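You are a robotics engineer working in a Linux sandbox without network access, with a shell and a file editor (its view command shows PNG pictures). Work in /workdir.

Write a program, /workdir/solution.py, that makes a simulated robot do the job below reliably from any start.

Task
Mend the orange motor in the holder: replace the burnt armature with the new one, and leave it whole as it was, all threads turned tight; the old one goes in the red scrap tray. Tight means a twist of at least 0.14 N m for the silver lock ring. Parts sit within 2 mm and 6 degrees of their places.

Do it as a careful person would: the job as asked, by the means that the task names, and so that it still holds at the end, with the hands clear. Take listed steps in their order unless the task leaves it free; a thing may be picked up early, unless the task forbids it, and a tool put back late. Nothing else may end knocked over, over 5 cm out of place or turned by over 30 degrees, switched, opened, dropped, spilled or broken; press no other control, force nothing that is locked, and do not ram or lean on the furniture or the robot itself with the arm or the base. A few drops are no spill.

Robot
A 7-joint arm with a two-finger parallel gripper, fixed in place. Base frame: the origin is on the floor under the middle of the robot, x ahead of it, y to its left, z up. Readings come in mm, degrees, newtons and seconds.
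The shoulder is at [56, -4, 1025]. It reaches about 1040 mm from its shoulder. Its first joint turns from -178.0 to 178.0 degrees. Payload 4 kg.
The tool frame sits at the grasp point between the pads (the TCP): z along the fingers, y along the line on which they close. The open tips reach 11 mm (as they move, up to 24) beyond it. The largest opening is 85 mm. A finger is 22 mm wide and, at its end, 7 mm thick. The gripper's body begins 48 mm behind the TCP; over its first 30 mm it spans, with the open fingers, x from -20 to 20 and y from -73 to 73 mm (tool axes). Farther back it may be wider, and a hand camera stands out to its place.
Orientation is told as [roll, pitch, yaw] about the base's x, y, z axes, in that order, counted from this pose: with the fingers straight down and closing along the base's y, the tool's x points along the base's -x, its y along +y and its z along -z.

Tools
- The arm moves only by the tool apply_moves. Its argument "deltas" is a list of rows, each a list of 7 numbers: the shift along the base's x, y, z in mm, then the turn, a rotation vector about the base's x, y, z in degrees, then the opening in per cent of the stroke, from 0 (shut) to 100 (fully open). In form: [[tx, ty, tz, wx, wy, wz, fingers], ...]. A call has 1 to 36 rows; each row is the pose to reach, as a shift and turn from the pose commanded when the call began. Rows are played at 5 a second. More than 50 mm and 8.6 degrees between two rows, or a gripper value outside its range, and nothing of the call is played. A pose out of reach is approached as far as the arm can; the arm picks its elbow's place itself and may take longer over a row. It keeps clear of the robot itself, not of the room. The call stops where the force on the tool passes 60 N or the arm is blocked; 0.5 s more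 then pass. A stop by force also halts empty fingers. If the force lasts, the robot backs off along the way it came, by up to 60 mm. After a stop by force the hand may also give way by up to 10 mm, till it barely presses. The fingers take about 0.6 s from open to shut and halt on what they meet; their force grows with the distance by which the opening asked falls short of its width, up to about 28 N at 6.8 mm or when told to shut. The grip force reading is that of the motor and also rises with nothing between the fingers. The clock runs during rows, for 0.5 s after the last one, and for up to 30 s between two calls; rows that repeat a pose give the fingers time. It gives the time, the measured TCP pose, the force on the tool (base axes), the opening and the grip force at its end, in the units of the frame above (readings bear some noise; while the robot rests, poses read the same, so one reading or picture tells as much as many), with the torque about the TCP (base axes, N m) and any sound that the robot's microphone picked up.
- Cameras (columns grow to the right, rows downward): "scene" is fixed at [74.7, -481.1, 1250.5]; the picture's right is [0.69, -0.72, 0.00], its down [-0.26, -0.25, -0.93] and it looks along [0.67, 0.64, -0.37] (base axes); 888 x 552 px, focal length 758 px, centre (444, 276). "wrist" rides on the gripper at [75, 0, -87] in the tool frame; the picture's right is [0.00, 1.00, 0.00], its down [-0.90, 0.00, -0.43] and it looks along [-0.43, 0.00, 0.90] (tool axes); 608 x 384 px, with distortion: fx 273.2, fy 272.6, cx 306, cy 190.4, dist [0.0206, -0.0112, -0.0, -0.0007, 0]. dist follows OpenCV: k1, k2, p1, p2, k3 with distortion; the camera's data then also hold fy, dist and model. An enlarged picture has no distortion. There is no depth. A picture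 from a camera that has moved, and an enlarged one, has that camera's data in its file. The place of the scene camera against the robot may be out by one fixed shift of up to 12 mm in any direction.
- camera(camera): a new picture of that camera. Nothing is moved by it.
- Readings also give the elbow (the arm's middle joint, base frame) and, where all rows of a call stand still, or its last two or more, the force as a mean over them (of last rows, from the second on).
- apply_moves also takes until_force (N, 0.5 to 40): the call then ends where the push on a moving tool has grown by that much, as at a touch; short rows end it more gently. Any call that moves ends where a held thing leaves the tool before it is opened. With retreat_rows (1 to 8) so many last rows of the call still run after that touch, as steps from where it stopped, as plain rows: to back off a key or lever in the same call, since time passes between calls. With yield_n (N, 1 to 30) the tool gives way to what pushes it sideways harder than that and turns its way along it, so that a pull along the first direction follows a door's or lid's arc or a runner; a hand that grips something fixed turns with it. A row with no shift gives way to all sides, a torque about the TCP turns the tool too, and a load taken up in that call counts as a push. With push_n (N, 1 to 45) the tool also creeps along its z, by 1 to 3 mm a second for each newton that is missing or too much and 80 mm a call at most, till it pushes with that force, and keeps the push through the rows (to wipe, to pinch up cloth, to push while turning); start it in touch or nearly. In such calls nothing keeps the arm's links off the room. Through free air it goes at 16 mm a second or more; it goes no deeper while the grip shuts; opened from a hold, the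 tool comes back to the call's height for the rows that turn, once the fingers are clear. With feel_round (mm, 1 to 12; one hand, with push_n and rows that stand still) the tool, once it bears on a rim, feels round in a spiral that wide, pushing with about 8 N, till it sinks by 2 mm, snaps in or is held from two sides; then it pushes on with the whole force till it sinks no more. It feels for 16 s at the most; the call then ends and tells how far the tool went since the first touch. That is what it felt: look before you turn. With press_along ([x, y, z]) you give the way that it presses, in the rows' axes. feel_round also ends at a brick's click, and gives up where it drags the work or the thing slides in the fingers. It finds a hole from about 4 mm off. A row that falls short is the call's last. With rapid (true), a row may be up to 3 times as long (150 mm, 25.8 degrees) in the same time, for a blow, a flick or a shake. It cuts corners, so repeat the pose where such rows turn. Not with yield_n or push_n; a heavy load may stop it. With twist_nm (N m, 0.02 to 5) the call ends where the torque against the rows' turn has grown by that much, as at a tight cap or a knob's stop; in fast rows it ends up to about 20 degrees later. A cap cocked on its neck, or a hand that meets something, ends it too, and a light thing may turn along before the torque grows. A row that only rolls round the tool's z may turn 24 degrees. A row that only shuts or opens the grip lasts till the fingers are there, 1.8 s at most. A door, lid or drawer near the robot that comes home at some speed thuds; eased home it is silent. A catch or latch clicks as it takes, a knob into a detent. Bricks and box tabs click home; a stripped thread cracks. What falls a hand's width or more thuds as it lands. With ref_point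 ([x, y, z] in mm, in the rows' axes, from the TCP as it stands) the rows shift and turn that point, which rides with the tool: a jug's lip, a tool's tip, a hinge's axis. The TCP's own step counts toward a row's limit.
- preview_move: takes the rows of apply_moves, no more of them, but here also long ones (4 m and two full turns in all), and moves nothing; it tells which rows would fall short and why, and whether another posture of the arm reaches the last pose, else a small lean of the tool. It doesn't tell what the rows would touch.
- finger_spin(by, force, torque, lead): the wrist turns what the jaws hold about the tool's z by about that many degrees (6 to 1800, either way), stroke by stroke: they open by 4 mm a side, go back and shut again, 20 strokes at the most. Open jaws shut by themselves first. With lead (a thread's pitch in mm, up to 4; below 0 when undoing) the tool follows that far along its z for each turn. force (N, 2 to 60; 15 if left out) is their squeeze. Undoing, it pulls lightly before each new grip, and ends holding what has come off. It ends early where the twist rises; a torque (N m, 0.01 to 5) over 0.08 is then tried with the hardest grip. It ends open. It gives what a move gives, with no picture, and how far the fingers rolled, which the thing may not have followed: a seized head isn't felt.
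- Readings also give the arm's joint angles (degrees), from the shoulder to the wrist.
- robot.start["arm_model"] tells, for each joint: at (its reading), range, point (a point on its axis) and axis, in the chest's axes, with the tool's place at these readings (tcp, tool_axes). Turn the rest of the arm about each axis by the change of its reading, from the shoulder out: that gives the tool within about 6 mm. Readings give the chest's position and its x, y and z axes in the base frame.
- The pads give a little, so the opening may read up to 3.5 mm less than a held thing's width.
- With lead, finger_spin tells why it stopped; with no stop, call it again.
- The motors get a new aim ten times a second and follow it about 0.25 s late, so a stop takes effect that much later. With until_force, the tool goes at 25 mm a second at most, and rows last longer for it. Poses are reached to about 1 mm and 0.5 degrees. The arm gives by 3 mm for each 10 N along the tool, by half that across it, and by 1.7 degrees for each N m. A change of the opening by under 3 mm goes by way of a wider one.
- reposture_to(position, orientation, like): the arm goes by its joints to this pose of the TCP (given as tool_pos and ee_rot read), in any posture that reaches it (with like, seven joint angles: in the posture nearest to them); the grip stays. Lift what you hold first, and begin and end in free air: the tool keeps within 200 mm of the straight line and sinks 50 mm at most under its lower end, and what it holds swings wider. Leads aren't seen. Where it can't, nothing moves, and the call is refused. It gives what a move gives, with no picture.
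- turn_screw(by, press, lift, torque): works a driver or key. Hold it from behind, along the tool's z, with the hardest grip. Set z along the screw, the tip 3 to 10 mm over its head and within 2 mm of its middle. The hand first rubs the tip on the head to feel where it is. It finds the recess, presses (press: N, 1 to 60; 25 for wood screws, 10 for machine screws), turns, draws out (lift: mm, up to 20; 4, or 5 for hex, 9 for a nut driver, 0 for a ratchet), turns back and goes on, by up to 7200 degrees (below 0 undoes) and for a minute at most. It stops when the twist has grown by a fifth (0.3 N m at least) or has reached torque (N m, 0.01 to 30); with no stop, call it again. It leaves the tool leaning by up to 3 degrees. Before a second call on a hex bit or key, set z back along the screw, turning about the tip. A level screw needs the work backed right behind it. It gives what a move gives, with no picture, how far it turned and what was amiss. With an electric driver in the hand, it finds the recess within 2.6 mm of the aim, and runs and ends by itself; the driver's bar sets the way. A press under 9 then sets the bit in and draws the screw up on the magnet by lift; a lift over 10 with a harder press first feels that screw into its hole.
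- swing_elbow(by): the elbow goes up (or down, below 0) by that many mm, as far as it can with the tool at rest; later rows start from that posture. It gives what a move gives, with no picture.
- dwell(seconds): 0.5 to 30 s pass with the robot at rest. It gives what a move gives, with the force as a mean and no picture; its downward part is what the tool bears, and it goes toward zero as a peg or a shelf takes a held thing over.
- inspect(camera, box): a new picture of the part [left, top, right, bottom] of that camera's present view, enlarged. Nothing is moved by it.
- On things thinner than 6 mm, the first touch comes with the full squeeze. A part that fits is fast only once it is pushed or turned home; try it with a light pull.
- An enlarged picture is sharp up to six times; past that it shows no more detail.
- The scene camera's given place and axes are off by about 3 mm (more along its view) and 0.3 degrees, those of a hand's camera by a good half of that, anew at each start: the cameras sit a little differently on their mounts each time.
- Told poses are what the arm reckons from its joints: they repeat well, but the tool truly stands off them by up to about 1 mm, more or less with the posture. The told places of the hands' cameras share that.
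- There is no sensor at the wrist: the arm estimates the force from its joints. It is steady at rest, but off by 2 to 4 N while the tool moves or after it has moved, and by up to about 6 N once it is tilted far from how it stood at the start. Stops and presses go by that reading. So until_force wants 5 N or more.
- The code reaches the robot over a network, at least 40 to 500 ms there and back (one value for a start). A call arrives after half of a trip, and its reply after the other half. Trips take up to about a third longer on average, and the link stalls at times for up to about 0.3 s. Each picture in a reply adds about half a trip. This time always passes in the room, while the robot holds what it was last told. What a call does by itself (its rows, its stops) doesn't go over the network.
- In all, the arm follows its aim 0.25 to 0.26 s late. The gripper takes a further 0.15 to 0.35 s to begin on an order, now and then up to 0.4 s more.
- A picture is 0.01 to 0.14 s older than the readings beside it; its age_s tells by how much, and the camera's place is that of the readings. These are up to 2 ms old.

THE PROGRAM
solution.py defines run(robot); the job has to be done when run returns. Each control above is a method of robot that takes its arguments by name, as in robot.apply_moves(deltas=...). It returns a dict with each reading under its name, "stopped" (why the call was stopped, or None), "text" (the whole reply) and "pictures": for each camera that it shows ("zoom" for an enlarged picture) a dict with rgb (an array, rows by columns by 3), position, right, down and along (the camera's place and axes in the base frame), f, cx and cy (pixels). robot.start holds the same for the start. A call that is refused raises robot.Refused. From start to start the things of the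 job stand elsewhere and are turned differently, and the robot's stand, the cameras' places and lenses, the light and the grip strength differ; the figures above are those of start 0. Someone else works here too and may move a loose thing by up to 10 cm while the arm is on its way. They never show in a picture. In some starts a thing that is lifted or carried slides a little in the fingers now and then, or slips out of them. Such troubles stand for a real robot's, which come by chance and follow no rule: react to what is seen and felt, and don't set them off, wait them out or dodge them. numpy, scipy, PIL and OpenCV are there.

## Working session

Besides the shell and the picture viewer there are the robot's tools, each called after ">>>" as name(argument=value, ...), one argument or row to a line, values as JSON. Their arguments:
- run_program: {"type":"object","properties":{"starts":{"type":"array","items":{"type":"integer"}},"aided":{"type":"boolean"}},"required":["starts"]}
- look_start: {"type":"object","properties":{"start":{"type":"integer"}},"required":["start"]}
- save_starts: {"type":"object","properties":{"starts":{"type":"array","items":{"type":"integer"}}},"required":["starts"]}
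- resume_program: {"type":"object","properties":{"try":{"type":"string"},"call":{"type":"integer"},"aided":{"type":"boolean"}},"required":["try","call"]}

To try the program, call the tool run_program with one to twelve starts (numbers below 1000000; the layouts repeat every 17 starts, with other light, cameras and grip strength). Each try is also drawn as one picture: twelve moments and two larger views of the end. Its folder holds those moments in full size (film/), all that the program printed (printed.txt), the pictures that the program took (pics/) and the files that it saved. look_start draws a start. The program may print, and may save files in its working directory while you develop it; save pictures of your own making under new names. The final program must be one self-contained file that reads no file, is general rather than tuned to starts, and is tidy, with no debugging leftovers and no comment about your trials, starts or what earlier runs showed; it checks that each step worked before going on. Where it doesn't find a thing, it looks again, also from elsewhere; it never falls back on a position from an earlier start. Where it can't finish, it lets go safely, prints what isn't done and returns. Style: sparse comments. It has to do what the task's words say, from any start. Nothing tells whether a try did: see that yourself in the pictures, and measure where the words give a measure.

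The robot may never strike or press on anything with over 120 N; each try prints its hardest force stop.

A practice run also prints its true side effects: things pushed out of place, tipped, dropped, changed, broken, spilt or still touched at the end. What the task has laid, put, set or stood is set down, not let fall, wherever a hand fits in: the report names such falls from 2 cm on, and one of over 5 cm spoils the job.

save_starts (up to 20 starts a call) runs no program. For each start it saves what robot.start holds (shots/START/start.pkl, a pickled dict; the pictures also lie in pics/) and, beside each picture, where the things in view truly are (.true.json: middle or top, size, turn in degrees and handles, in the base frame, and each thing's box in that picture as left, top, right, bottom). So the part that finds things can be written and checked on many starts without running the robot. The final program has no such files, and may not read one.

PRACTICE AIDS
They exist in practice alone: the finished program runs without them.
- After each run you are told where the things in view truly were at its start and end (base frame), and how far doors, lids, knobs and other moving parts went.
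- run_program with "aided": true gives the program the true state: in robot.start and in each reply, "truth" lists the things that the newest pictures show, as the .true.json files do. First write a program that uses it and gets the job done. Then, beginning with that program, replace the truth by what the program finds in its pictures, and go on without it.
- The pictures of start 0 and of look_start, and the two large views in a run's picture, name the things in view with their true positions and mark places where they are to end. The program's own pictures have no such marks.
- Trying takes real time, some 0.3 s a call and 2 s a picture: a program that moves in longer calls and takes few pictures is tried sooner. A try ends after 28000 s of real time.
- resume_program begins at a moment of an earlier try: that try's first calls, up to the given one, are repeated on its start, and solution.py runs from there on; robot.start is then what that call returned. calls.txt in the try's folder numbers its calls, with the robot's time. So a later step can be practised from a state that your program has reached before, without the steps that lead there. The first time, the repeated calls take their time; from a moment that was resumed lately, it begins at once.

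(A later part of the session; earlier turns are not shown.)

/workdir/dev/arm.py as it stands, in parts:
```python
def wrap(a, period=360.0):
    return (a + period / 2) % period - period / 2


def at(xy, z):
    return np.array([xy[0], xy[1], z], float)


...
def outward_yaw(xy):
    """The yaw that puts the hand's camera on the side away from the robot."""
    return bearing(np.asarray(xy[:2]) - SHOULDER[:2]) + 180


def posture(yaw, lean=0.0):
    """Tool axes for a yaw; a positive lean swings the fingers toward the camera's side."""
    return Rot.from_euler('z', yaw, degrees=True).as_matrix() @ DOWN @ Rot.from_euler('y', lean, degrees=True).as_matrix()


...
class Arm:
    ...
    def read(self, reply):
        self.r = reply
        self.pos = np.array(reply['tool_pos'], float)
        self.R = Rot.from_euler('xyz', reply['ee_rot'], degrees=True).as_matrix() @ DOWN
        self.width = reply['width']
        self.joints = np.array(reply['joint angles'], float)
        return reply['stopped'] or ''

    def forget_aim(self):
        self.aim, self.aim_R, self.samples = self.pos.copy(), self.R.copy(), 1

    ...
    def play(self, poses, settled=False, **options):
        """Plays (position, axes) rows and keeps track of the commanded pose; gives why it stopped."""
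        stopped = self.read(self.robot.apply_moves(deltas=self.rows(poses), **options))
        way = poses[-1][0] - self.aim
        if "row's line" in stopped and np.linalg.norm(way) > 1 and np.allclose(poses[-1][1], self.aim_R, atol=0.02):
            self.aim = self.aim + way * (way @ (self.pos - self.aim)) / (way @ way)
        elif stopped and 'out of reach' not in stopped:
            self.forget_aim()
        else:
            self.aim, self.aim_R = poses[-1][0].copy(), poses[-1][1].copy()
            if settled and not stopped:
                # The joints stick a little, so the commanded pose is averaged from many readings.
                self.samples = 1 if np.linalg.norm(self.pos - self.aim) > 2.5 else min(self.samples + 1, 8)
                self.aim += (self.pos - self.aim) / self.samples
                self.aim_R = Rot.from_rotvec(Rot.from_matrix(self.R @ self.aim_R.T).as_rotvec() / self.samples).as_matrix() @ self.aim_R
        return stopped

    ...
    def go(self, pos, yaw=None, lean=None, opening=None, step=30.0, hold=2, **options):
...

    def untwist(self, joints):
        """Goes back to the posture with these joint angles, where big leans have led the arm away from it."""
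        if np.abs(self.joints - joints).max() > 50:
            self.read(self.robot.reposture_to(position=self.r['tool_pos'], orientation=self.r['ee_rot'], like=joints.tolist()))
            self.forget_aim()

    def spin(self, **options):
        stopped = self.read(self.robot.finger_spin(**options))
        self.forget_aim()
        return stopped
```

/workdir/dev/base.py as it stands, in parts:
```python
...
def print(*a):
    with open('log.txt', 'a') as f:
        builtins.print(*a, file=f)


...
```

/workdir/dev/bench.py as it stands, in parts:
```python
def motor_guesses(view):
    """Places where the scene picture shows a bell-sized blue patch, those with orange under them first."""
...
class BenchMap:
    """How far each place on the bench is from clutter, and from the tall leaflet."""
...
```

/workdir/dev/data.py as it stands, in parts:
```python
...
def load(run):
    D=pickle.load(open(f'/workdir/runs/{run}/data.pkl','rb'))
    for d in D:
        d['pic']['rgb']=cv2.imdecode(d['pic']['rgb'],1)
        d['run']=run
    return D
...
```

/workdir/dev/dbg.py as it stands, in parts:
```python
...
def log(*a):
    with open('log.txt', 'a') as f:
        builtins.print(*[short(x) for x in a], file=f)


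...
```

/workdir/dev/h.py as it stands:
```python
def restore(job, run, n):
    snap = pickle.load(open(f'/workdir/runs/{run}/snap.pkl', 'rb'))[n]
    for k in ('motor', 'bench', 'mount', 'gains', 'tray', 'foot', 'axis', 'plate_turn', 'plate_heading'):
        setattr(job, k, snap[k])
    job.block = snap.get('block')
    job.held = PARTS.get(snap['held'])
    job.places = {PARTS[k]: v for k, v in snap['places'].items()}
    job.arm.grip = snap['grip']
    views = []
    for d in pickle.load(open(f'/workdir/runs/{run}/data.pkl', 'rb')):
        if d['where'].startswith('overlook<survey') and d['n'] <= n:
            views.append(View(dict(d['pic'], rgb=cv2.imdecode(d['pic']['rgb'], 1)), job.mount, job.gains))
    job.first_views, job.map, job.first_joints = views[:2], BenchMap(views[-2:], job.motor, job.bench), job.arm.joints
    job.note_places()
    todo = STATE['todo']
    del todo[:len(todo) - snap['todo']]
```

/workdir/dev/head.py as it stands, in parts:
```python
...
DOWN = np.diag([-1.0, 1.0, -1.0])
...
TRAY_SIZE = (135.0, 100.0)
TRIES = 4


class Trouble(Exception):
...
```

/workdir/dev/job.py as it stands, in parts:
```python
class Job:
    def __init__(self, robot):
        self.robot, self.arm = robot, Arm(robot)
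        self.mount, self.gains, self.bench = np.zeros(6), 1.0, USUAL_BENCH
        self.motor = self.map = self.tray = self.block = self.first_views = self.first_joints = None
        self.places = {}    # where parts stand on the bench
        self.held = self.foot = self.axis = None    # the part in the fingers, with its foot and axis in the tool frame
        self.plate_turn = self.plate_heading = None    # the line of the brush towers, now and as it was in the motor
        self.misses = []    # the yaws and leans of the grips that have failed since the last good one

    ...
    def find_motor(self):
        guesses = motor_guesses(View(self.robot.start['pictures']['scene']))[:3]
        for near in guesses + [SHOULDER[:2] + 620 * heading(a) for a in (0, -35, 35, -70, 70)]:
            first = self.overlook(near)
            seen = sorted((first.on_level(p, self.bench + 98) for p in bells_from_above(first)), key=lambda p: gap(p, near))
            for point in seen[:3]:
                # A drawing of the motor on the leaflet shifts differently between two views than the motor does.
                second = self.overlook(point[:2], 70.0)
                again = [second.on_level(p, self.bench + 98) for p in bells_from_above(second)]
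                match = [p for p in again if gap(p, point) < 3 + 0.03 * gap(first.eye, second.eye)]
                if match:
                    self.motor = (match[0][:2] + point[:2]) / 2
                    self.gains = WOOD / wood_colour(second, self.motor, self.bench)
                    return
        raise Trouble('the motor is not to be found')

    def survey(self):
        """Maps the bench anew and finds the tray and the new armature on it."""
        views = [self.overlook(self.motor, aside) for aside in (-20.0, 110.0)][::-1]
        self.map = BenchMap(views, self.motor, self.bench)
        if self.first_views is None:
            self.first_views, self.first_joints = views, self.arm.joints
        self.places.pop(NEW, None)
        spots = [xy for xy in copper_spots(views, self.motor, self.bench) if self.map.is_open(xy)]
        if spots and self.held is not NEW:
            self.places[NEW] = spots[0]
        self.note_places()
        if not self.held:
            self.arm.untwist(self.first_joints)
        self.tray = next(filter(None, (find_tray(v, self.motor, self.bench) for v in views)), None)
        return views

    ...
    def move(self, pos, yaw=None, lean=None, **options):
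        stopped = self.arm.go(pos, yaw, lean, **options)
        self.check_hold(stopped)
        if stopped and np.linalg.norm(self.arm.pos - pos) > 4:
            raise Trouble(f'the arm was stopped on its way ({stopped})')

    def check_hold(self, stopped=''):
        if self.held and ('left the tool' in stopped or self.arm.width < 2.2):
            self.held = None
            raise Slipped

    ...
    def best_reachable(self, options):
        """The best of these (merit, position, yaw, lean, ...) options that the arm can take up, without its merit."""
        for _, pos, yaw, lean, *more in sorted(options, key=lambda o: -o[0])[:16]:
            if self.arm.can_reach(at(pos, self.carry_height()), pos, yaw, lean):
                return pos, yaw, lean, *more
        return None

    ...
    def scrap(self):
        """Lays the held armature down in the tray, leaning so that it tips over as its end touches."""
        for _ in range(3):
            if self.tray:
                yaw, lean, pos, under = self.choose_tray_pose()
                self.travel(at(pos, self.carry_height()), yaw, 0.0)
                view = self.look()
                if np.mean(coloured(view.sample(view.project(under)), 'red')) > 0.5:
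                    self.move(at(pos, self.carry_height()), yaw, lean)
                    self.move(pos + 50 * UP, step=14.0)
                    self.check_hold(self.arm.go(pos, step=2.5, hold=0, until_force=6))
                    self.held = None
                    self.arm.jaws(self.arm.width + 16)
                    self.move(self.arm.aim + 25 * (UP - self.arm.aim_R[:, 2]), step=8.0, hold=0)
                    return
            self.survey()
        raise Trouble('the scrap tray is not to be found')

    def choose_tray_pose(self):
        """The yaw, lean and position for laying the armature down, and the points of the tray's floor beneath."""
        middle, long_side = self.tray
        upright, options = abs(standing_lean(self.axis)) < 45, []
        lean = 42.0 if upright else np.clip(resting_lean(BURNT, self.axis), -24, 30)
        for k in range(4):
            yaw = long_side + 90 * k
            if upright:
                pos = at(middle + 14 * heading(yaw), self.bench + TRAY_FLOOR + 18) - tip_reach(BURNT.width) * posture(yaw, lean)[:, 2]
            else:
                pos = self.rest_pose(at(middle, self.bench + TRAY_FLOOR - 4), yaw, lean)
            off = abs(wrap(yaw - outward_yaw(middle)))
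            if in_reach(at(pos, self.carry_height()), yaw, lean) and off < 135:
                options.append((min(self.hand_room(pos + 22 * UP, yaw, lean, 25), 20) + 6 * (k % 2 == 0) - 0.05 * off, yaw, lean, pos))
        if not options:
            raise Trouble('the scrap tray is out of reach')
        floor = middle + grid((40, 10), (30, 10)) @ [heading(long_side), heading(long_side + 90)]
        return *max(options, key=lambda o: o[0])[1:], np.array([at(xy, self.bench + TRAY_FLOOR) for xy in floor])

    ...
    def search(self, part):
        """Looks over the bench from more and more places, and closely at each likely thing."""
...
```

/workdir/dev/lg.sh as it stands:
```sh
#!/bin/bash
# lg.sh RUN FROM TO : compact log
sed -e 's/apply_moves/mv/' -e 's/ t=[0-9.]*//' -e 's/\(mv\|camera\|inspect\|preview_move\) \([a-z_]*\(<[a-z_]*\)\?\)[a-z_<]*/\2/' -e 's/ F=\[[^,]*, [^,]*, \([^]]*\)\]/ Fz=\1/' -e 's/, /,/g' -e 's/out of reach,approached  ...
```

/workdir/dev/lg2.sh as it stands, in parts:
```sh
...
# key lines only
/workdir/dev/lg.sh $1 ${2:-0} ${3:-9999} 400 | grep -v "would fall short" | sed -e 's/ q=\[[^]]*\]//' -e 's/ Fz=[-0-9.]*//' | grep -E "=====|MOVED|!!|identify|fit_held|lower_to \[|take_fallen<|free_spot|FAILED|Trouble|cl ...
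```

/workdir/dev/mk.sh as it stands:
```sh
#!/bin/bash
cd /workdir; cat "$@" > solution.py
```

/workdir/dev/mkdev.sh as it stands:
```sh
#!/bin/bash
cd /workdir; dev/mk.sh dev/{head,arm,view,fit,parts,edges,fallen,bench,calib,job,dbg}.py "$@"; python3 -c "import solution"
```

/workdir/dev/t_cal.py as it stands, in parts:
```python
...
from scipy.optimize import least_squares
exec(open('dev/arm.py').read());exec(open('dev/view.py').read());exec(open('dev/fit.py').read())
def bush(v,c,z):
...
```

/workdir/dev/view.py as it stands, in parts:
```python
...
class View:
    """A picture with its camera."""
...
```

```bash
cd /workdir && dev/lg.sh 040_start152 0 24 330 | grep "q=" | sed -e 's/ Fz=[-0-9.]*//' -e 's/ MOVED.*//' | cut -c1-170; python3 - <<'E'
import glob,re,numpy as np,pickle
print('start postures / first survey posture')
for f in sorted(glob.glob('/workdir/runs/0[134][0-9]_start*/log.txt')):
    L=open(f).read().splitlines()
    q=[(l.split()[0],eval(re.search(r'q=(\[[^]]*\])',l)[1])) for l in L if ' q=[' in l]
    if not q or 'find_motor' not in L[1]+L[2]: continue
    Q=np.array([x[1] for x in q])
    if np.abs(Q[:,0]).max()>110 or Q[:,1].min()<-25: print(f.split('/')[-2], q[0][1], 'q1 range',Q[:,0].min(),Q[:,0].max(),'q2',Q[:,1].min(),Q[:,1].max(),'q3',Q[:,2].min(),Q[:,2].max(), sum('joint' in l and 'preview' not in l for l in L))
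Q=[]
for f in sorted(glob.glob('/workdir/shots/*/start.pkl')):
    Q.append(pickle.load(open(f,'rb'))['joint angles'])
print(len(Q)); print(np.round(np.percentile(Q,[0,10,50,90,100],axis=0)))
E
```

```text
0 start  [None] pos=[428.9,-15.0,1129.8] rot=[0.0,-0.1,0.1] w=85.2 q=[-129,-33,-80,82,-33,102,-137]
1 travel<overlook [None] pos=[491.0,9.7,1068.8] rot=[0.0,19.6,143.4] w=85.2 q=[-120,-14,-116,97,-2,61,-34]
2 travel<overlook [None] pos=[508.7,15.4,1051.9] rot=[-0.1,25.0,-177.7] w=85.2 q=[-135,-6,-128,106,-12,45,15]
4 travel<overlook [None] pos=[497.0,-65.7,1051.7] rot=[0.0,25.0,-178.9] w=85.2 q=[-143,-6,-122,107,-20,48,32]
6 travel<overlook [None] pos=[495.1,23.4,1051.9] rot=[0.0,25.1,-178.9] w=85.2 q=[-130,-4,-126,108,-7,44,8]
8 travel<overlook [None] pos=[497.1,-107.0,1051.8] rot=[0.0,25.0,-178.9] w=85.2 q=[-152,-9,-121,105,-26,50,43]
10 travel<calibrate [None] pos=[625.8,4.9,950.3] rot=[0.2,0.0,-179.3] w=85.2 q=[-160,-45,-133,67,-32,80,23]
12 travel<calibrate [None] pos=[573.4,5.5,909.9] rot=[0.2,0.0,-179.3] w=85.2 q=[-155,-42,-131,83,-32,69,28]
14 travel<calibrate [None] pos=[628.6,5.2,910.7] rot=[0.0,0.1,-178.9] w=85.2 q=[-160,-48,-134,70,-34,75,26]
15 travel<calibrate [None] pos=[628.4,5.9,888.5] rot=[0.0,0.1,-178.9] w=85.2 q=[-159,-49,-134,72,-35,72,26]
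17 travel<calibrate [None] pos=[653.1,6.6,910.1] rot=[0.0,0.1,-178.9] w=85.2 q=[-162,-51,-135,64,-34,78,23]
19 rise<travel [None] pos=[653.1,6.6,915.3] rot=[0.0,0.1,-178.9] w=85.2 q=[-162,-50,-135,63,-34,79,23]
20 travel<calibrate [None] pos=[628.8,5.4,915.9] rot=[-0.2,0.0,91.1] w=85.2 q=[-154,-54,-116,70,-47,83,-57]
21 travel<calibrate [None] pos=[628.8,5.8,888.2] rot=[-0.2,0.0,91.1] w=85.2 q=[-154,-55,-117,72,-48,79,-56]
23 rise<travel [None] pos=[628.1,5.4,915.3] rot=[-0.2,0.0,91.1] w=85.2 q=[-154,-54,-116,70,-47,82,-57]
24 travel<calibrate [None] pos=[629.1,6.0,920.0] rot=[0.0,0.2,30.8] w=85.2 q=[-152,-58,-106,68,-54,88,-114]
start postures / first survey posture
031_start34 [128, -32, 90, 82, 32, 97, 147] q1 range 126 176 q2 -82 -20 q3 78 144 1
031_start37 [106, -36, 65, 92, 33, 103, 142] q1 range 97 168 q2 -76 -2 q3 65 150 0
032_start52 [-16, 14, 28, 78, -6, 90, -136] q1 range -16 79 q2 -27 56 q3 -6 72 0
032_start59 [127, -40, 83, 88, 40, 96, 139] q1 range 93 165 q2 -76 0 q3 70 148 0
040_start152 [-129, -33, -80, 82, -33, 102, -137] q1 range -176 -114 q2 -81 -4 q3 -135 -56 9
37
[[ -92.  -44.  -71.   66.  -33.   74. -157.]
 [ -52.    5.  -43.   72.  -11.   77. -151.]
 [  -5.   14.    3.   85.   -0.   86.  -99.]
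 [  45.   27.   56.   90.   24.   95.  148.]
 [ 128.   34.   95.   95.   43.   97.  156.]]
```

```bash
cd /workdir && grep -H "out of reach" runs/0{18,2[0-9],3[0-9],40}_start*/log.txt | grep -v preview_move | sed -e 's#runs/##' -e 's#/log.txt##' -e 's/ t=[0-9.]* apply_moves//' -e 's/ F=\[[^]]*\]//' -e 's/ w=[0-9.]*//' -e 's/, /,/g' -e 's/out of reach,approached as far as the arm can/OOR/' -e 's/ HELD.*//' -e 's/ MOVED.*//' -e 's/ pos=\[[^]]*\]//' -e 's/ (. is at the shoulder)//' | grep -v 040_start152 | cut -c1-230 | head -30; grep -h "reposture_to" runs/0{3[0-9],40}_start*/log.txt | wc -l; grep -h "overlook<survey<discard.* pos=" runs/039_start13[0-5]/log.txt | grep -o "pos=[^]]*]\|q=[^]]*]" | paste - - | head -12
```

```text
024_start120:12  [brush plate] rot=[-1.0,84.2,-75.5] q=[-17,98,-80,3,2,119,103] !! OOR: row 2 (row 2: joint 4,6 at its end; short by 7.0 mm and 0.0 degrees)
026_start120:138 travel [lock ring] rot=[0.1,-29.7,-145.8] q=[-1,71,23,14,0,117,47] !! OOR: row 7 (row 7: joint 6 at its end; short by 13.0 mm and 0.0 degrees)
027_start120:11 t=349.8 swing_elbow travel [burnt armature] rot=[-0.4,29.7,-74.1] q=[-10,55,-6,49,-23,89,116] !! OOR: row 1
027_start120:13 t=353.3 swing_elbow travel [burnt armature] rot=[0.2,60.0,-73.5] q=[-21,72,-16,32,-37,106,117] !! OOR: row 1
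027_start120:75 t=469.0 swing_elbow travel [new armature] rot=[0.0,29.8,-119.2] q=[-33,41,-10,77,-27,63,99] !! OOR: row 1
027_start120:77 t=473.0 swing_elbow travel [new armature] rot=[0.4,59.8,-118.5] q=[-48,52,-16,80,-50,70,126] !! OOR: row 1
027_start120:103 t=550.8 swing_elbow travel<fit_in<install [new armature] rot=[-0.2,29.9,-134.1] q=[-32,28,-22,105,-26,36,79] !! OOR: row 1
027_start120:105 t=556.9 swing_elbow travel<fit_in<install [new armature] rot=[13.6,89.7,-120.7] q=[-74,79,-54,118,-78,37,176] !! OOR: row 1
028_start19:254 t=609.6 swing_elbow travel<park<recover<install [end bell] rot=[-0.1,-24.1,131.9] q=[-4,39,8,80,-19,82,-31] !! OOR: row 1
028_start19:256 t=612.1 swing_elbow travel<park<recover<install [end bell] rot=[-0.1,-24.1,131.9] q=[-4,39,8,80,-19,82,-31] !! OOR: row 1
029_start23:87 t=281.4 swing_elbow travel<park<recover<remove [end bell] rot=[0.1,-24.1,85.8] q=[0,54,17,50,-38,82,-76] !! OOR: row 1
029_start23:89 t=284.1 swing_elbow travel<park<recover<remove [end bell] rot=[0.1,-24.1,85.8] q=[0,54,17,50,-38,82,-76] !! OOR: row 1
029_start23:453 t=1534.8 swing_elbow travel<take_fallen<recover<install [new armature] rot=[-0.3,29.7,119.4] q=[4,39,19,86,17,39,-63] !! OOR: row 1
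029_start23:455 t=1538.1 swing_elbow travel<take_fallen<recover<install [new armature] rot=[0.0,40.0,119.5] q=[11,39,23,94,37,31,-85] !! OOR: row 1
029_start23:478 t=1624.5 swing_elbow travel<take_fallen<recover<install [new armature] rot=[-0.1,30.1,119.6] q=[3,38,18,86,19,39,-64] !! OOR: row 1
029_start23:480 t=1627.7 swing_elbow travel<take_fallen<recover<install [new armature] rot=[-0.1,39.9,119.4] q=[10,39,22,93,38,32,-86] !! OOR: row 1
029_start23:723 t=2637.5 swing_elbow travel<take_fallen<recover<install [new armature] rot=[0.1,30.1,123.5] q=[0,37,12,87,25,38,-65] !! OOR: row 1
029_start23:725 t=2642.6 swing_elbow travel<take_fallen<recover<install [new armature] rot=[-0.1,54.9,123.3] q=[10,40,12,104,86,37,-134] !! OOR: row 1
029_start24:215 t=513.0 swing_elbow travel<park<recover<install [brush plate] rot=[-0.2,30.0,-140.0] q=[-15,46,-2,71,-31,49,71] !! OOR: row 1
029_start24:217 t=517.0 swing_elbow travel<park<recover<install [brush plate] rot=[0.1,55.7,-139.8] q=[-32,49,-16,88,-71,38,121] !! OOR: row 1
029_start24:234 t=555.1 swing_elbow travel<take_fallen<recover<install [brush plate] rot=[0.3,30.0,-150.7] q=[-2,44,15,75,-42,45,65] !! OOR: row 1
029_start24:236 t=559.5 swing_elbow travel<take_fallen<recover<install [brush plate] rot=[0.2,54.9,-150.7] q=[-24,44,-12,95,-91,29,128] !! OOR: row 1
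029_start24:247 t=587.3 swing_elbow travel<take_fallen<recover<install [brush plate] rot=[0.1,30.0,-120.8] q=[-7,54,17,54,-46,72,90] !! OOR: row 1
029_start24:249 t=590.5 swing_elbow travel<take_fallen<recover<install [brush plate] rot=[0.0,55.1,-120.7] q=[-22,57,2,65,-64,68,114] !! OOR: row 1
029_start24:262 t=622.0 swing_elbow travel<park<recover<install [brush plate] rot=[0.1,-23.9,55.1] q=[19,34,13,91,-36,44,-110] !! OOR: row 1
029_start24:264 t=625.4 swing_elbow travel<park<recover<install [brush plate] rot=[-0.1,-43.9,55.2] q=[-8,35,-16,106,-67,26,-69] !! OOR: row 1
029_start24:296 t=699.3 swing_elbow travel<take_fallen<recover<install [brush plate] rot=[-0.3,30.0,-122.2] q=[1,37,-17,90,-20,35,60] !! OOR: row 1
029_start24:298 t=703.1 swing_elbow travel<take_fallen<recover<install [brush plate] rot=[-0.1,39.8,-122.1] q=[3,35,-6,98,-57,32,96] !! OOR: row 1
029_start24:322 t=755.2 swing_elbow travel<take_fallen<recover<install [brush plate] rot=[0.1,30.0,-122.9] q=[14,35,5,92,-40,39,75] !! OOR: row 1
029_start24:324 t=758.0 swing_elbow travel<take_fallen<recover<install [brush plate] rot=[-0.1,39.9,-123.0] q=[2,35,-8,99,-55,30,95] !! OOR: row 1
35
pos=[589.4, -34.8, 915.8]	q=[-2, 36, 3, 81, -2, 63, -9]
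pos=[549.4, 23.2, 1052.1]	q=[2, 9, -1, 102, 2, 45, -3]
pos=[551.6, -106.8, 1051.7]	q=[-15, 11, 2, 99, -11, 47, 24]
pos=[549.9, 65.6, 915.3]	q=[6, 32, -1, 88, 1, 60, -7]
pos=[499.3, 23.2, 1051.6]	q=[3, 2, -1, 109, 2, 44, -4]
pos=[501.8, -106.3, 1051.9]	q=[-11, 5, 9, 106, -13, 46, 28]
pos=[538.5, 414.1, 916.1]	q=[49, 51, 20, 52, -16, 79, -138]
pos=[450.3, 407.8, 1041.0]	q=[46, 21, -6, 86, 12, 52, -24]
pos=[442.4, 407.1, 1051.9]	q=[39, 18, -11, 89, 7, 48, -8]
pos=[533.4, 314.9, 1051.7]	q=[22, 20, -12, 87, -1, 49, 13]
pos=[510.3, -65.1, 916.2]	q=[-17, 28, -12, 96, 7, 57, 3]
pos=[449.8, 21.7, 1052.2]	q=[-15, -4, -17, 115, -1, 44, -2]
```

```bash
cd /workdir && python3 - <<'E'
def edit(name, *pairs):
    p=f'dev/{name}.py'; s=open(p).read()
    for a,b in pairs:
        assert s.count(a)==1,(name,a,s.count(a))
        s=s.replace(a,b)
    open(p,'w').write(s)
s=open('dev/arm.py').read()
a=s.index('    def untwist('); b=s.index('    def spin(')
s=s[:a]+'''    def untwist(self):
        """Turns the camera outward and takes up the plain posture, elbow on top, in which no joint is near its end."""
        yaw = outward_yaw(self.pos)
        plain = np.array([wrap(yaw - 180), 10, 0, 100, 0, 50, 0])
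        if np.abs(self.joints - plain)[::2].max() > 50:
            orientation = Rot.from_matrix(posture(yaw, 25.0) @ DOWN).as_euler('xyz', degrees=True)
            with suppress(self.robot.Refused):
                self.read(self.robot.reposture_to(position=self.pos.tolist(), orientation=orientation.tolist(), like=plain.tolist()))
            self.forget_aim()

'''+s[b:]
open('dev/arm.py','w').write(s)
edit('job',(" = self.first_views = self.first_joints = None"," = self.first_views = None"),
('''        if self.first_views is None:
            self.first_views, self.first_joints = views, self.arm.joints
''','''        self.first_views = self.first_views or views
'''),("self.arm.untwist(self.first_joints)","self.arm.untwist()"),
('''        guesses = motor_guesses(View(self.robot.start['pictures']['scene']))[:3]
''','''        guesses = motor_guesses(View(self.robot.start['pictures']['scene']))[:3]
        self.arm.go(at(self.arm.aim, max(self.arm.aim[2], self.bench + 360)))
        self.arm.untwist()
'''))
edit('h',("job.first_views, job.map, job.first_joints = views[:2], BenchMap(views[-2:], job.motor, job.bench), job.arm.joints","job.first_views, job.map = views[:2], BenchMap(views[-2:], job.motor, job.bench)"))
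E
cat > dev/x7.py <<'E'


def dev_main(job, todo):
    job.find_motor()
    job.survey()
    arm = job.arm
    if abs(job.robot.start['joint angles'][0] + 129) < 2:
        arm.go(at((600, 0), 1150), 180, 0.0)
        r = job.robot.apply_moves(deltas=[[30 * k, 0, 0, 0, 0, 0, 100] for k in range(1, 11)])
        log('stopped:', repr(r['stopped']))
        r = job.robot.apply_moves(deltas=[[0, 0, 0, 0, 0, 0, 100]] * 2)
        log('stopped:', repr(r['stopped']))
        r = job.robot.apply_moves(deltas=[[-40, 0, 0, 0, 0, 0, 100]] * 3)
        log('stopped:', repr(r['stopped']))
E
dev/mkdev.sh dev/x7.py
```

```text
(no output)
```

>>> run_program(
  starts=[152,34,37],
  aided=true,
)

```text
start 152: the program ran to its end; ended at 24 s after 14 calls; force stops 0; side effects: none; picture: runs/041_start152/film.png
truly, at the start (base frame, mm): new armature middle [564.0, -52.0, 802.0], turned -86.0 degrees; blue end bell middle [630.0, 5.0, 851.0], turned -90.0 degrees; silver lock ring middle [630.0, 5.0, 840.0], turned -90.0 degrees; red scrap tray top [610.0, -230.0, 764.0], turned -93.0 degrees; beech block middle [564.0, -52.0, 770.0], turned -78.0 degrees
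truly, at the end (base frame, mm): new armature middle [564.0, -52.0, 802.0], turned -86.0 degrees; blue end bell middle [630.0, 5.0, 851.0], turned -90.0 degrees; silver lock ring middle [630.0, 5.0, 840.0], turned -90.0 degrees; red scrap tray top [610.0, -230.0, 764.0], turned -93.0 degrees; beech block middle [564.0, -52.0, 770.0], turned -78.0 degrees; motor leaflet middle [622.0, 295.0, 893.0], turned -90.0 degrees; insulating tape middle [795.0, -90.0, 769.0], turned 90.0 degrees; red scrap tray middle [610.0, -230.0, 772.0], turned -93.0 degrees

start 34: the program ran to its end; ended at 21 s after 10 calls; force stops 0; side effects: none; picture: runs/041_start34/film.png
truly, at the start (base frame, mm): new armature middle [665.0, 44.0, 802.0], turned -102.0 degrees; blue end bell middle [730.0, 105.0, 851.0], turned -90.0 degrees; silver lock ring middle [730.0, 105.0, 840.0], turned -90.0 degrees; red scrap tray top [710.0, -130.0, 764.0], turned -93.0 degrees; beech block middle [665.0, 44.0, 770.0], turned -94.0 degrees
truly, at the end (base frame, mm): new armature middle [665.0, 44.0, 802.0], turned -102.0 degrees; blue end bell middle [730.0, 105.0, 851.0], turned -90.0 degrees; silver lock ring middle [730.0, 105.0, 840.0], turned -90.0 degrees; red scrap tray top [710.0, -130.0, 764.0], turned -93.0 degrees; beech block middle [665.0, 44.0, 770.0], turned -94.0 degrees; red scrap tray middle [710.0, -130.0, 772.0], turned -93.0 degrees; insulating tape middle [895.0, 10.0, 769.0], turned 90.0 degrees; pliers middle [903.0, -198.0, 768.0], turned 94.0 degrees

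start 37: the program ran to its end; ended at 21 s after 10 calls; force stops 0; side effects: none; picture: runs/041_start37/film.png
truly, at the start (base frame, mm): new armature middle [554.0, -107.0, 802.0], turned -101.0 degrees; blue end bell middle [630.0, 5.0, 851.0], turned -90.0 degrees; silver lock ring middle [630.0, 5.0, 840.0], turned -90.0 degrees; red scrap tray top [610.0, -230.0, 764.0], turned -93.0 degrees; beech block middle [554.0, -107.0, 770.0], turned -93.0 degrees
truly, at the end (base frame, mm): new armature middle [554.0, -107.0, 802.0], turned -101.0 degrees; blue end bell middle [630.0, 5.0, 851.0], turned -90.0 degrees; silver lock ring middle [630.0, 5.0, 840.0], turned -90.0 degrees; red scrap tray top [610.0, -230.0, 764.0], turned -93.0 degrees; beech block middle [554.0, -107.0, 770.0], turned -93.0 degrees; red scrap tray middle [610.0, -230.0, 772.0], turned -93.0 degrees; insulating tape middle [795.0, -90.0, 769.0], turned 90.0 degrees
```

```bash
cd /workdir && for s in 152 34 37; do dev/lg.sh 041_start$s 0 99 330 | grep "q=\|stopped:\|FAIL\|Error" | sed -e 's/ Fz=[-0-9.]*//' -e 's/ MOVED.*//' -e 's/ w=[0-9.]*//' -e 's/\[None\]//' | cut -c1-230; done
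```

```text
0 start   pos=[428.9,-15.0,1129.8] rot=[0.0,-0.1,0.1] q=[-129,-33,-80,82,-33,102,-137]
1 find_motor  pos=[428.9,-15.0,1129.8] rot=[0.0,-0.1,0.1] q=[-129,-33,-80,82,-33,102,-137]
2 reposture_to find_motor  pos=[428.6,-15.4,1129.5] rot=[-0.1,25.1,178.1] q=[-12,-10,-7,105,-3,60,4]
3 travel<overlook  pos=[508.0,16.5,1052.8] rot=[0.3,24.9,-177.1] q=[-9,4,-11,107,1,44,0]
5 travel<overlook  pos=[497.6,-66.5,1052.2] rot=[0.0,25.2,-179.0] q=[-18,3,-5,108,-8,45,18]
7 travel<overlook  pos=[496.1,22.7,1051.8] rot=[-0.1,24.8,-179.2] q=[-8,2,-12,109,2,44,-4]
9 travel<overlook  pos=[497.9,-107.6,1051.5] rot=[-0.1,24.8,-179.2] q=[-22,5,-2,106,-12,46,27]
11   pos=[600.0,0.1,1150.2] rot=[-0.1,-0.1,-179.9] q=[-2,35,-4,39,2,106,-1]
12   pos=[648.1,-0.1,1148.8] rot=[0.1,0.4,-179.9] q=[0,47,-3,15,2,118,0] !! OOR: row 2 (row 2: joint 6 at its end (1 is at the shoulder); short by 12.0 mm and 0.0 degrees)
stopped: None
13   pos=[648.0,-0.1,1148.8] rot=[0.1,0.4,-179.9] q=[0,47,-3,15,2,117,0]
stopped: None
14   pos=[608.3,-0.0,1148.4] rot=[0.1,0.4,-179.9] q=[-1,36,-4,37,2,106,-1]
stopped: None
0 start   pos=[459.5,11.7,1118.0] rot=[0.1,0.1,-0.1] q=[128,-32,90,82,32,97,147]
1 find_motor  pos=[459.6,11.5,1120.0] rot=[0.1,0.1,-0.1] q=[128,-32,90,81,32,98,147]
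2 reposture_to find_motor  pos=[459.9,11.3,1120.2] rot=[-0.2,24.9,-177.6] q=[-8,-6,-8,103,-2,57,3]
3 travel<overlook  pos=[610.7,107.3,1051.8] rot=[0.4,25.0,-168.7] q=[0,19,-16,89,9,48,-7]
5 travel<overlook  pos=[610.4,13.9,1051.7] rot=[0.1,25.3,-170.9] q=[-13,18,-16,91,2,47,7]
7 travel<overlook  pos=[596.6,102.6,1052.3] rot=[-0.1,24.9,-171.1] q=[0,17,-15,91,8,48,-9]
9 travel<overlook  pos=[617.8,-25.7,1051.6] rot=[-0.1,24.9,-171.1] q=[-17,19,-15,88,-1,49,13]
0 start   pos=[374.5,-35.5,1133.0] rot=[0.1,0.0,0.1] q=[106,-36,65,92,33,103,142]
1 find_motor  pos=[374.4,-35.6,1133.0] rot=[0.1,0.0,0.1] q=[106,-36,65,92,33,103,142]
2 reposture_to find_motor  pos=[374.2,-35.6,1133.3] rot=[0.1,25.1,174.4] q=[-11,-18,-2,110,-2,63,4]
3 travel<overlook  pos=[510.3,11.5,1051.9] rot=[-0.3,24.8,-178.2] q=[-7,4,-8,107,0,44,1]
5 travel<overlook  pos=[502.3,-66.2,1051.7] rot=[-0.1,24.8,-178.9] q=[-15,4,-3,107,-8,45,18]
7 travel<overlook  pos=[500.0,22.3,1051.9] rot=[0.0,25.2,-178.9] q=[-5,2,-9,109,2,44,-4]
9 travel<overlook  pos=[502.3,-107.3,1052.0] rot=[0.1,25.2,-179.3] q=[-19,5,0,106,-12,46,27]
```

```bash
cd /workdir && python3 - <<'E'
def edit(name, *pairs):
    p=f'dev/{name}.py'; s=open(p).read()
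    for a,b in pairs:
        assert s.count(a)==1,(name,a,s.count(a))
        s=s.replace(a,b)
    open(p,'w').write(s)
edit('head',("TRIES = 4","TRIES = 4\nOUT_OF_REACH = 'out of reach'"))
edit('arm',("        return reply['stopped'] or ''\n","        return reply['stopped'] or (OUT_OF_REACH if OUT_OF_REACH in reply['text'] else '')\n"),
 ("elif stopped and 'out of reach' not in stopped:","elif stopped:"),
 ("            if settled and not stopped:","            if settled:"))
edit('job',("        if stopped and np.linalg.norm(self.arm.pos - pos) > 4:","        if stopped and np.linalg.norm(self.arm.pos - pos) > (20 if stopped == OUT_OF_REACH else 4):"),
 ("                yaw, lean, pos, under = self.choose_tray_pose()","                pos, yaw, lean, under = self.choose_tray_pose()"),
 ('''                    self.check_hold(self.arm.go(pos, step=2.5, hold=0, until_force=6))
''','''                    stopped = self.arm.go(pos, step=2.5, hold=0, until_force=6)
                    self.check_hold(stopped)
                    if stopped == OUT_OF_REACH and self.arm.pos[2] > pos[2] + 20:
                        raise Trouble("the tray's floor is out of reach")
'''),
 ("The yaw, lean and position for laying","The position, yaw and lean for laying"),
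 ("- 0.05 * off, yaw, lean, pos))\n        if not options:\n            raise Trouble('the scrap","- 0.05 * off, pos, yaw, lean))\n        best = self.best_reachable(options)\n        if best is None:\n            raise Trouble('the scrap"),
 ("return *max(options, key=lambda o: o[0])[1:], np.array([at(xy","return *best, np.array([at(xy"))
E
dev/mkdev.sh; sed -n '/def scrap/,/def see_in_tray/p' dev/job.py
```

```text
    def scrap(self):
        """Lays the held armature down in the tray, leaning so that it tips over as its end touches."""
        for _ in range(3):
            if self.tray:
                pos, yaw, lean, under = self.choose_tray_pose()
                self.travel(at(pos, self.carry_height()), yaw, 0.0)
                view = self.look()
                if np.mean(coloured(view.sample(view.project(under)), 'red')) > 0.5:
                    self.move(at(pos, self.carry_height()), yaw, lean)
                    self.move(pos + 50 * UP, step=14.0)
                    stopped = self.arm.go(pos, step=2.5, hold=0, until_force=6)
                    self.check_hold(stopped)
                    if stopped == OUT_OF_REACH and self.arm.pos[2] > pos[2] + 20:
                        raise Trouble("the tray's floor is out of reach")
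                    self.held = None
                    self.arm.jaws(self.arm.width + 16)
                    self.move(self.arm.aim + 25 * (UP - self.arm.aim_R[:, 2]), step=8.0, hold=0)
                    return
            self.survey()
        raise Trouble('the scrap tray is not to be found')

    def choose_tray_pose(self):
        """The position, yaw and lean for laying the armature down, and the points of the tray's floor beneath."""
        middle, long_side = self.tray
        upright, options = abs(standing_lean(self.axis)) < 45, []
        lean = 42.0 if upright else np.clip(resting_lean(BURNT, self.axis), -24, 30)
        for k in range(4):
            yaw = long_side + 90 * k
            if upright:
                pos = at(middle + 14 * heading(yaw), self.bench + TRAY_FLOOR + 18) - tip_reach(BURNT.width) * posture(yaw, lean)[:, 2]
            else:
                pos = self.rest_pose(at(middle, self.bench + TRAY_FLOOR - 4), yaw, lean)
            off = abs(wrap(yaw - outward_yaw(middle)))
            if in_reach(at(pos, self.carry_height()), yaw, lean) and off < 135:
                options.append((min(self.hand_room(pos + 22 * UP, yaw, lean, 25), 20) + 6 * (k % 2 == 0) - 0.05 * off, pos, yaw, lean))
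        best = self.best_reachable(options)
        if best is None:
            raise Trouble('the scrap tray is out of reach')
        floor = middle + grid((40, 10), (30, 10)) @ [heading(long_side), heading(long_side + 90)]
        return *best, np.array([at(xy, self.bench + TRAY_FLOOR) for xy in floor])

    def see_in_tray(self):
```

>>> run_program(
  starts=[152,154,155,156,157,158,159,160,161,163,166,168],
  aided=true,
)

```text
start 152: the program ran to its end; ended at 688 s after 280 calls; force stops 0; side effects: none; picture: runs/042_start152/film.png
truly, at the start (base frame, mm): new armature middle [564.0, -52.0, 802.0], turned -86.0 degrees; blue end bell middle [630.0, 5.0, 851.0], turned -90.0 degrees; silver lock ring middle [630.0, 5.0, 840.0], turned -90.0 degrees; red scrap tray top [610.0, -230.0, 764.0], turned -93.0 degrees; beech block middle [564.0, -52.0, 770.0], turned -78.0 degrees
truly, at the end (base frame, mm): new armature middle [630.0, 5.0, 829.0], turned -79.0 degrees; blue end bell middle [630.0, 5.0, 851.0], turned -105.0 degrees; silver lock ring middle [630.0, 5.0, 840.0], turned 173.0 degrees; burnt armature middle [608.0, -229.0, 775.0], turned -2.0 degrees; red scrap tray top [610.0, -230.0, 764.0], turned -93.0 degrees; beech block middle [563.0, -52.0, 770.0], turned -78.0 degrees; motor leaflet middle [622.0, 295.0, 893.0], turned -90.0 degrees; red scrap tray middle [610.0, -230.0, 772.0], turned -93.0 degrees; insulating tape middle [795.0, -90.0, 769.0], turned 90.0 degrees
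truly, parts that move: labelled parts box lid turns from 0 (shut) to 170 (open) degrees: -0 at the start, -0 to -0 on the way, -0 at the end

start 154: the program ran to its end; ended at 656 s after 276 calls; force stops 0; side effects: none; picture: runs/042_start154/film.png
truly, at the start (base frame, mm): new armature middle [647.0, -83.0, 802.0], turned -56.0 degrees; blue end bell middle [580.0, 5.0, 851.0], turned -90.0 degrees; silver lock ring middle [580.0, 5.0, 840.0], turned -90.0 degrees; red scrap tray top [560.0, -230.0, 764.0], turned -93.0 degrees; motor leaflet middle [586.0, 353.0, 893.0], turned -90.0 degrees
truly, at the end (base frame, mm): new armature middle [580.0, 5.0, 829.0], turned -46.0 degrees; blue end bell middle [580.0, 5.0, 851.0], turned -79.0 degrees; silver lock ring middle [580.0, 5.0, 840.0], turned -106.0 degrees; burnt armature middle [561.0, -221.0, 775.0], turned 175.0 degrees; red scrap tray top [560.0, -230.0, 764.0], turned -93.0 degrees; beech block middle [646.0, -83.0, 770.0], turned -48.0 degrees; red scrap tray middle [560.0, -230.0, 772.0], turned -93.0 degrees; insulating tape middle [745.0, -90.0, 769.0], turned 90.0 degrees; motor leaflet middle [586.0, 353.0, 893.0], turned -90.0 degrees
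truly, parts that move: flat parts box lid turns from 0 (shut) to 170 (open) degrees: -0 at the start, -0 to -0 on the way, -0 at the end

start 155: the program ran to its end; ended at 661 s after 276 calls; force stops 0; side effects: none; picture: runs/042_start155/film.png
truly, at the start (base frame, mm): new armature middle [605.0, 8.0, 802.0], turned -119.0 degrees; blue end bell middle [580.0, 105.0, 851.0], turned -90.0 degrees; silver lock ring middle [580.0, 105.0, 840.0], turned -90.0 degrees; red scrap tray top [560.0, -130.0, 764.0], turned -93.0 degrees; red scrap tray middle [560.0, -130.0, 772.0], turned -93.0 degrees; beech block middle [605.0, 8.0, 770.0], turned -111.0 degrees
truly, at the end (base frame, mm): new armature middle [580.0, 105.0, 829.0], turned -115.0 degrees; blue end bell middle [580.0, 105.0, 851.0], turned -101.0 degrees; silver lock ring middle [580.0, 105.0, 840.0], turned -102.0 degrees; burnt armature middle [562.0, -118.0, 775.0], turned 176.0 degrees; red scrap tray top [560.0, -131.0, 764.0], turned -93.0 degrees; beech block middle [605.0, 8.0, 770.0], turned -111.0 degrees; red scrap tray middle [560.0, -131.0, 772.0], turned -93.0 degrees; insulating tape middle [745.0, 10.0, 769.0], turned 90.0 degrees; motor leaflet middle [584.0, 442.0, 893.0], turned -89.0 degrees
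truly, parts that move: flat parts box lid turns from 0 (shut) to 170 (open) degrees: -0 at the start, -0 to -0 on the way, -0 at the end

start 156: the program ran to its end; ended at 712 s after 276 calls; force stops 0; side effects: none; picture: runs/042_start156/film.png
truly, at the start (base frame, mm): new armature middle [554.0, -107.0, 802.0], turned -101.0 degrees; blue end bell middle [630.0, 5.0, 851.0], turned -90.0 degrees; silver lock ring middle [630.0, 5.0, 840.0], turned -90.0 degrees; red scrap tray top [610.0, -230.0, 764.0], turned -93.0 degrees; motor leaflet middle [621.0, 356.0, 893.0], turned -89.0 degrees
truly, at the end (base frame, mm): new armature middle [630.0, 5.0, 829.0], turned -88.0 degrees; blue end bell middle [630.0, 5.0, 851.0], turned -94.0 degrees; silver lock ring middle [630.0, 5.0, 840.0], turned -113.0 degrees; burnt armature middle [610.0, -223.0, 775.0], turned 176.0 degrees; red scrap tray top [610.0, -231.0, 764.0], turned -93.0 degrees; beech block middle [554.0, -107.0, 770.0], turned -93.0 degrees; red scrap tray middle [610.0, -231.0, 772.0], turned -93.0 degrees; insulating tape middle [795.0, -90.0, 769.0], turned 90.0 degrees; motor leaflet middle [621.0, 356.0, 893.0], turned -89.0 degrees
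truly, parts that move: flat parts box lid turns from 0 (shut) to 170 (open) degrees: -0 at the start, -0 to -0 on the way, -0 at the end

start 157: the program ran to its end; ended at 679 s after 274 calls; force stops 0; side effects: none; picture: runs/042_start157/film.png
truly, at the start (base frame, mm): new armature middle [594.0, -496.0, 802.0], turned -116.0 degrees; blue end bell middle [520.0, -442.0, 851.0], turned -135.0 degrees; silver lock ring middle [520.0, -442.0, 840.0], turned -135.0 degrees; red scrap tray top [339.0, -594.0, 764.0], turned -138.0 degrees; motor leaflet middle [752.0, -212.0, 893.0], turned -138.0 degrees
truly, at the end (base frame, mm): new armature middle [520.0, -442.0, 829.0], turned -116.0 degrees; blue end bell middle [520.0, -442.0, 851.0], turned 144.0 degrees; silver lock ring middle [520.0, -442.0, 840.0], turned -167.0 degrees; burnt armature middle [347.0, -587.0, 775.0], turned 132.0 degrees; red scrap tray top [339.0, -596.0, 764.0], turned -138.0 degrees; beech block middle [595.0, -496.0, 770.0], turned -108.0 degrees; red scrap tray middle [339.0, -596.0, 772.0], turned -138.0 degrees; motor leaflet middle [752.0, -212.0, 893.0], turned -138.0 degrees; insulating tape middle [569.0, -626.0, 769.0], turned 45.0 degrees
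truly, parts that move: flat parts box lid turns from 0 (shut) to 170 (open) degrees: -0 at the start, -0 to -0 on the way, -0 at the end

start 158: the program ran to its end; ended at 709 s after 281 calls; force stops 0; side effects: none; picture: runs/042_start158/film.png
truly, at the start (base frame, mm): new armature middle [658.0, -46.0, 802.0], turned -81.0 degrees; blue end bell middle [580.0, 55.0, 851.0], turned -90.0 degrees; silver lock ring middle [580.0, 55.0, 840.0], turned -90.0 degrees; red scrap tray top [560.0, -180.0, 764.0], turned -93.0 degrees; red scrap tray middle [560.0, -180.0, 772.0], turned -93.0 degrees
truly, at the end (base frame, mm): new armature middle [580.0, 55.0, 829.0], turned -70.0 degrees; blue end bell middle [580.0, 55.0, 851.0], turned -150.0 degrees; silver lock ring middle [580.0, 55.0, 840.0], turned -45.0 degrees; burnt armature middle [559.0, -172.0, 775.0], turned 178.0 degrees; red scrap tray top [560.0, -180.0, 764.0], turned -93.0 degrees; beech block middle [658.0, -46.0, 770.0], turned -73.0 degrees; red scrap tray middle [560.0, -180.0, 772.0], turned -93.0 degrees; motor leaflet middle [583.0, 373.0, 893.0], turned -86.0 degrees; insulating tape middle [745.0, -40.0, 769.0], turned 90.0 degrees
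truly, parts that move: flat parts box lid turns from 0 (shut) to 170 (open) degrees: -0 at the start, -0 to -0 on the way, -0 at the end

start 159: the program ran to its end; ended at 764 s after 311 calls; force stops 0; side effects: none; picture: runs/042_start159/film.png
truly, at the start (base frame, mm): new armature middle [631.0, -145.0, 802.0], turned -63.0 degrees; blue end bell middle [630.0, -45.0, 851.0], turned -90.0 degrees; silver lock ring middle [630.0, -45.0, 840.0], turned -90.0 degrees; red scrap tray top [610.0, -280.0, 764.0], turned -93.0 degrees; red scrap tray middle [610.0, -280.0, 772.0], turned -93.0 degrees
truly, at the end (base frame, mm): new armature middle [630.0, -45.0, 829.0], turned -54.0 degrees; blue end bell middle [630.0, -45.0, 851.0], turned -124.0 degrees; silver lock ring middle [630.0, -45.0, 840.0], turned -172.0 degrees; burnt armature middle [612.0, -271.0, 775.0], turned 177.0 degrees; red scrap tray top [610.0, -282.0, 764.0], turned -93.0 degrees; beech block middle [631.0, -145.0, 770.0], turned -55.0 degrees; red scrap tray middle [610.0, -282.0, 772.0], turned -93.0 degrees; insulating tape middle [795.0, -140.0, 769.0], turned 90.0 degrees; motor leaflet middle [618.0, 320.0, 893.0], turned -89.0 degrees
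truly, parts that move: flat parts box lid turns from 0 (shut) to 170 (open) degrees: -0 at the start, -0 to -0 on the way, -0 at the end

start 160: the program ran to its end; ended at 716 s after 277 calls; force stops 0; side effects: none; picture: runs/042_start160/film.png
truly, at the start (base frame, mm): new armature middle [748.0, 34.0, 802.0], turned -115.0 degrees; blue end bell middle [680.0, 105.0, 851.0], turned -90.0 degrees; silver lock ring middle [680.0, 105.0, 840.0], turned -90.0 degrees; red scrap tray top [660.0, -130.0, 764.0], turned -93.0 degrees; motor leaflet middle [674.0, 462.0, 893.0], turned -91.0 degrees
truly, at the end (base frame, mm): new armature middle [680.0, 105.0, 829.0], turned -107.0 degrees; blue end bell middle [680.0, 105.0, 851.0], turned -97.0 degrees; silver lock ring middle [680.0, 105.0, 840.0], turned 152.0 degrees; burnt armature middle [662.0, -122.0, 775.0], turned 177.0 degrees; red scrap tray top [660.0, -132.0, 764.0], turned -93.0 degrees; beech block middle [748.0, 34.0, 770.0], turned -107.0 degrees; red scrap tray middle [660.0, -132.0, 772.0], turned -93.0 degrees; insulating tape middle [845.0, 10.0, 769.0], turned 90.0 degrees; motor leaflet middle [674.0, 462.0, 893.0], turned -91.0 degrees
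truly, parts that move: flat parts box lid turns from 0 (shut) to 170 (open) degrees: -0 at the start, -0 to -0 on the way, -0 at the end

start 161: the program ran to its end; ended at 687 s after 277 calls; force stops 0; side effects: none; picture: runs/042_start161/film.png
truly, at the start (base frame, mm): new armature middle [684.0, -71.0, 802.0], turned -70.0 degrees; blue end bell middle [630.0, 5.0, 851.0], turned -90.0 degrees; silver lock ring middle [630.0, 5.0, 840.0], turned -90.0 degrees; red scrap tray top [610.0, -230.0, 764.0], turned -93.0 degrees; red scrap tray middle [610.0, -230.0, 772.0], turned -93.0 degrees
truly, at the end (base frame, mm): new armature middle [630.0, 5.0, 829.0], turned -64.0 degrees; blue end bell middle [630.0, 5.0, 851.0], turned -81.0 degrees; silver lock ring middle [630.0, 5.0, 840.0], turned -160.0 degrees; burnt armature middle [608.0, -222.0, 775.0], turned 176.0 degrees; red scrap tray top [610.0, -230.0, 764.0], turned -93.0 degrees; beech block middle [684.0, -70.0, 770.0], turned -62.0 degrees; red scrap tray middle [610.0, -230.0, 772.0], turned -93.0 degrees; motor leaflet middle [631.0, 336.0, 893.0], turned -91.0 degrees; insulating tape middle [795.0, -90.0, 769.0], turned 90.0 degrees
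truly, parts that move: flat parts box lid turns from 0 (shut) to 170 (open) degrees: -0 at the start, -0 to -0 on the way, -0 at the end

start 163: the program ran to its end; ended at 770 s after 283 calls; force stops 0; side effects: none; picture: runs/042_start163/film.png
truly, at the start (base frame, mm): new armature middle [441.0, -504.0, 802.0], turned -109.0 degrees; blue end bell middle [378.0, -442.0, 851.0], turned -135.0 degrees; silver lock ring middle [378.0, -442.0, 840.0], turned -135.0 degrees; red scrap tray top [198.0, -594.0, 764.0], turned -138.0 degrees; beech block middle [441.0, -504.0, 770.0], turned -101.0 degrees; red scrap tray middle [198.0, -594.0, 772.0], turned -138.0 degrees; insulating tape middle [428.0, -626.0, 769.0], turned 45.0 degrees
truly, at the end (base frame, mm): new armature middle [378.0, -442.0, 829.0], turned -106.0 degrees; blue end bell middle [378.0, -442.0, 851.0], turned 154.0 degrees; silver lock ring middle [378.0, -442.0, 840.0], turned 100.0 degrees; burnt armature middle [202.0, -587.0, 775.0], turned 133.0 degrees; red scrap tray top [198.0, -594.0, 764.0], turned -138.0 degrees; beech block middle [440.0, -504.0, 770.0], turned -101.0 degrees; red scrap tray middle [198.0, -594.0, 772.0], turned -138.0 degrees; insulating tape middle [428.0, -626.0, 769.0], turned 45.0 degrees; motor leaflet middle [655.0, -164.0, 893.0], turned -135.0 degrees
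truly, parts that move: flat parts box lid turns from 0 (shut) to 170 (open) degrees: -0 at the start, -0 to -0 on the way, -0 at the end

start 166: the program ran to its end; ended at 692 s after 275 calls; force stops 0; side effects: none; picture: runs/042_start166/film.png
truly, at the start (base frame, mm): new armature middle [571.0, 348.0, 802.0], turned -76.0 degrees; blue end bell middle [548.0, 484.0, 851.0], turned -45.0 degrees; silver lock ring middle [548.0, 484.0, 840.0], turned -45.0 degrees; red scrap tray top [700.0, 304.0, 764.0], turned -48.0 degrees; beech block middle [571.0, 348.0, 770.0], turned -68.0 degrees
truly, at the end (base frame, mm): new armature middle [548.0, 484.0, 829.0], turned -65.0 degrees; blue end bell middle [548.0, 485.0, 851.0], turned -52.0 degrees; silver lock ring middle [548.0, 484.0, 840.0], turned 116.0 degrees; burnt armature middle [697.0, 309.0, 775.0], turned -136.0 degrees; red scrap tray top [700.0, 304.0, 764.0], turned -48.0 degrees; beech block middle [571.0, 348.0, 770.0], turned -68.0 degrees; red scrap tray middle [700.0, 304.0, 772.0], turned -48.0 degrees; motor leaflet middle [308.0, 718.0, 893.0], turned -46.0 degrees; insulating tape middle [732.0, 534.0, 769.0], turned 135.0 degrees
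truly, parts that move: flat parts box lid turns from 0 (shut) to 170 (open) degrees: -0 at the start, -0 to -0 on the way, -0 at the end

start 168: the program ran to its end; ended at 704 s after 274 calls; force stops 0; side effects: none; picture: runs/042_start168/film.png
truly, at the start (base frame, mm): new armature middle [778.0, 32.0, 802.0], turned -87.0 degrees; blue end bell middle [730.0, 105.0, 851.0], turned -90.0 degrees; silver lock ring middle [730.0, 105.0, 840.0], turned -90.0 degrees; red scrap tray top [710.0, -130.0, 764.0], turned -93.0 degrees
truly, at the end (base frame, mm): new armature middle [730.0, 105.0, 829.0], turned -80.0 degrees; blue end bell middle [730.0, 105.0, 851.0], turned -112.0 degrees; silver lock ring middle [730.0, 105.0, 840.0], turned 115.0 degrees; burnt armature middle [712.0, -120.0, 775.0], turned 176.0 degrees; red scrap tray top [710.0, -131.0, 764.0], turned -93.0 degrees; beech block middle [779.0, 32.0, 770.0], turned -79.0 degrees; red scrap tray middle [710.0, -131.0, 772.0], turned -93.0 degrees; insulating tape middle [895.0, 10.0, 769.0], turned 90.0 degrees
truly, parts that move: flat parts box lid turns from 0 (shut) to 170 (open) degrees: -0 at the start, -0 to -0 on the way, -0 at the end
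```

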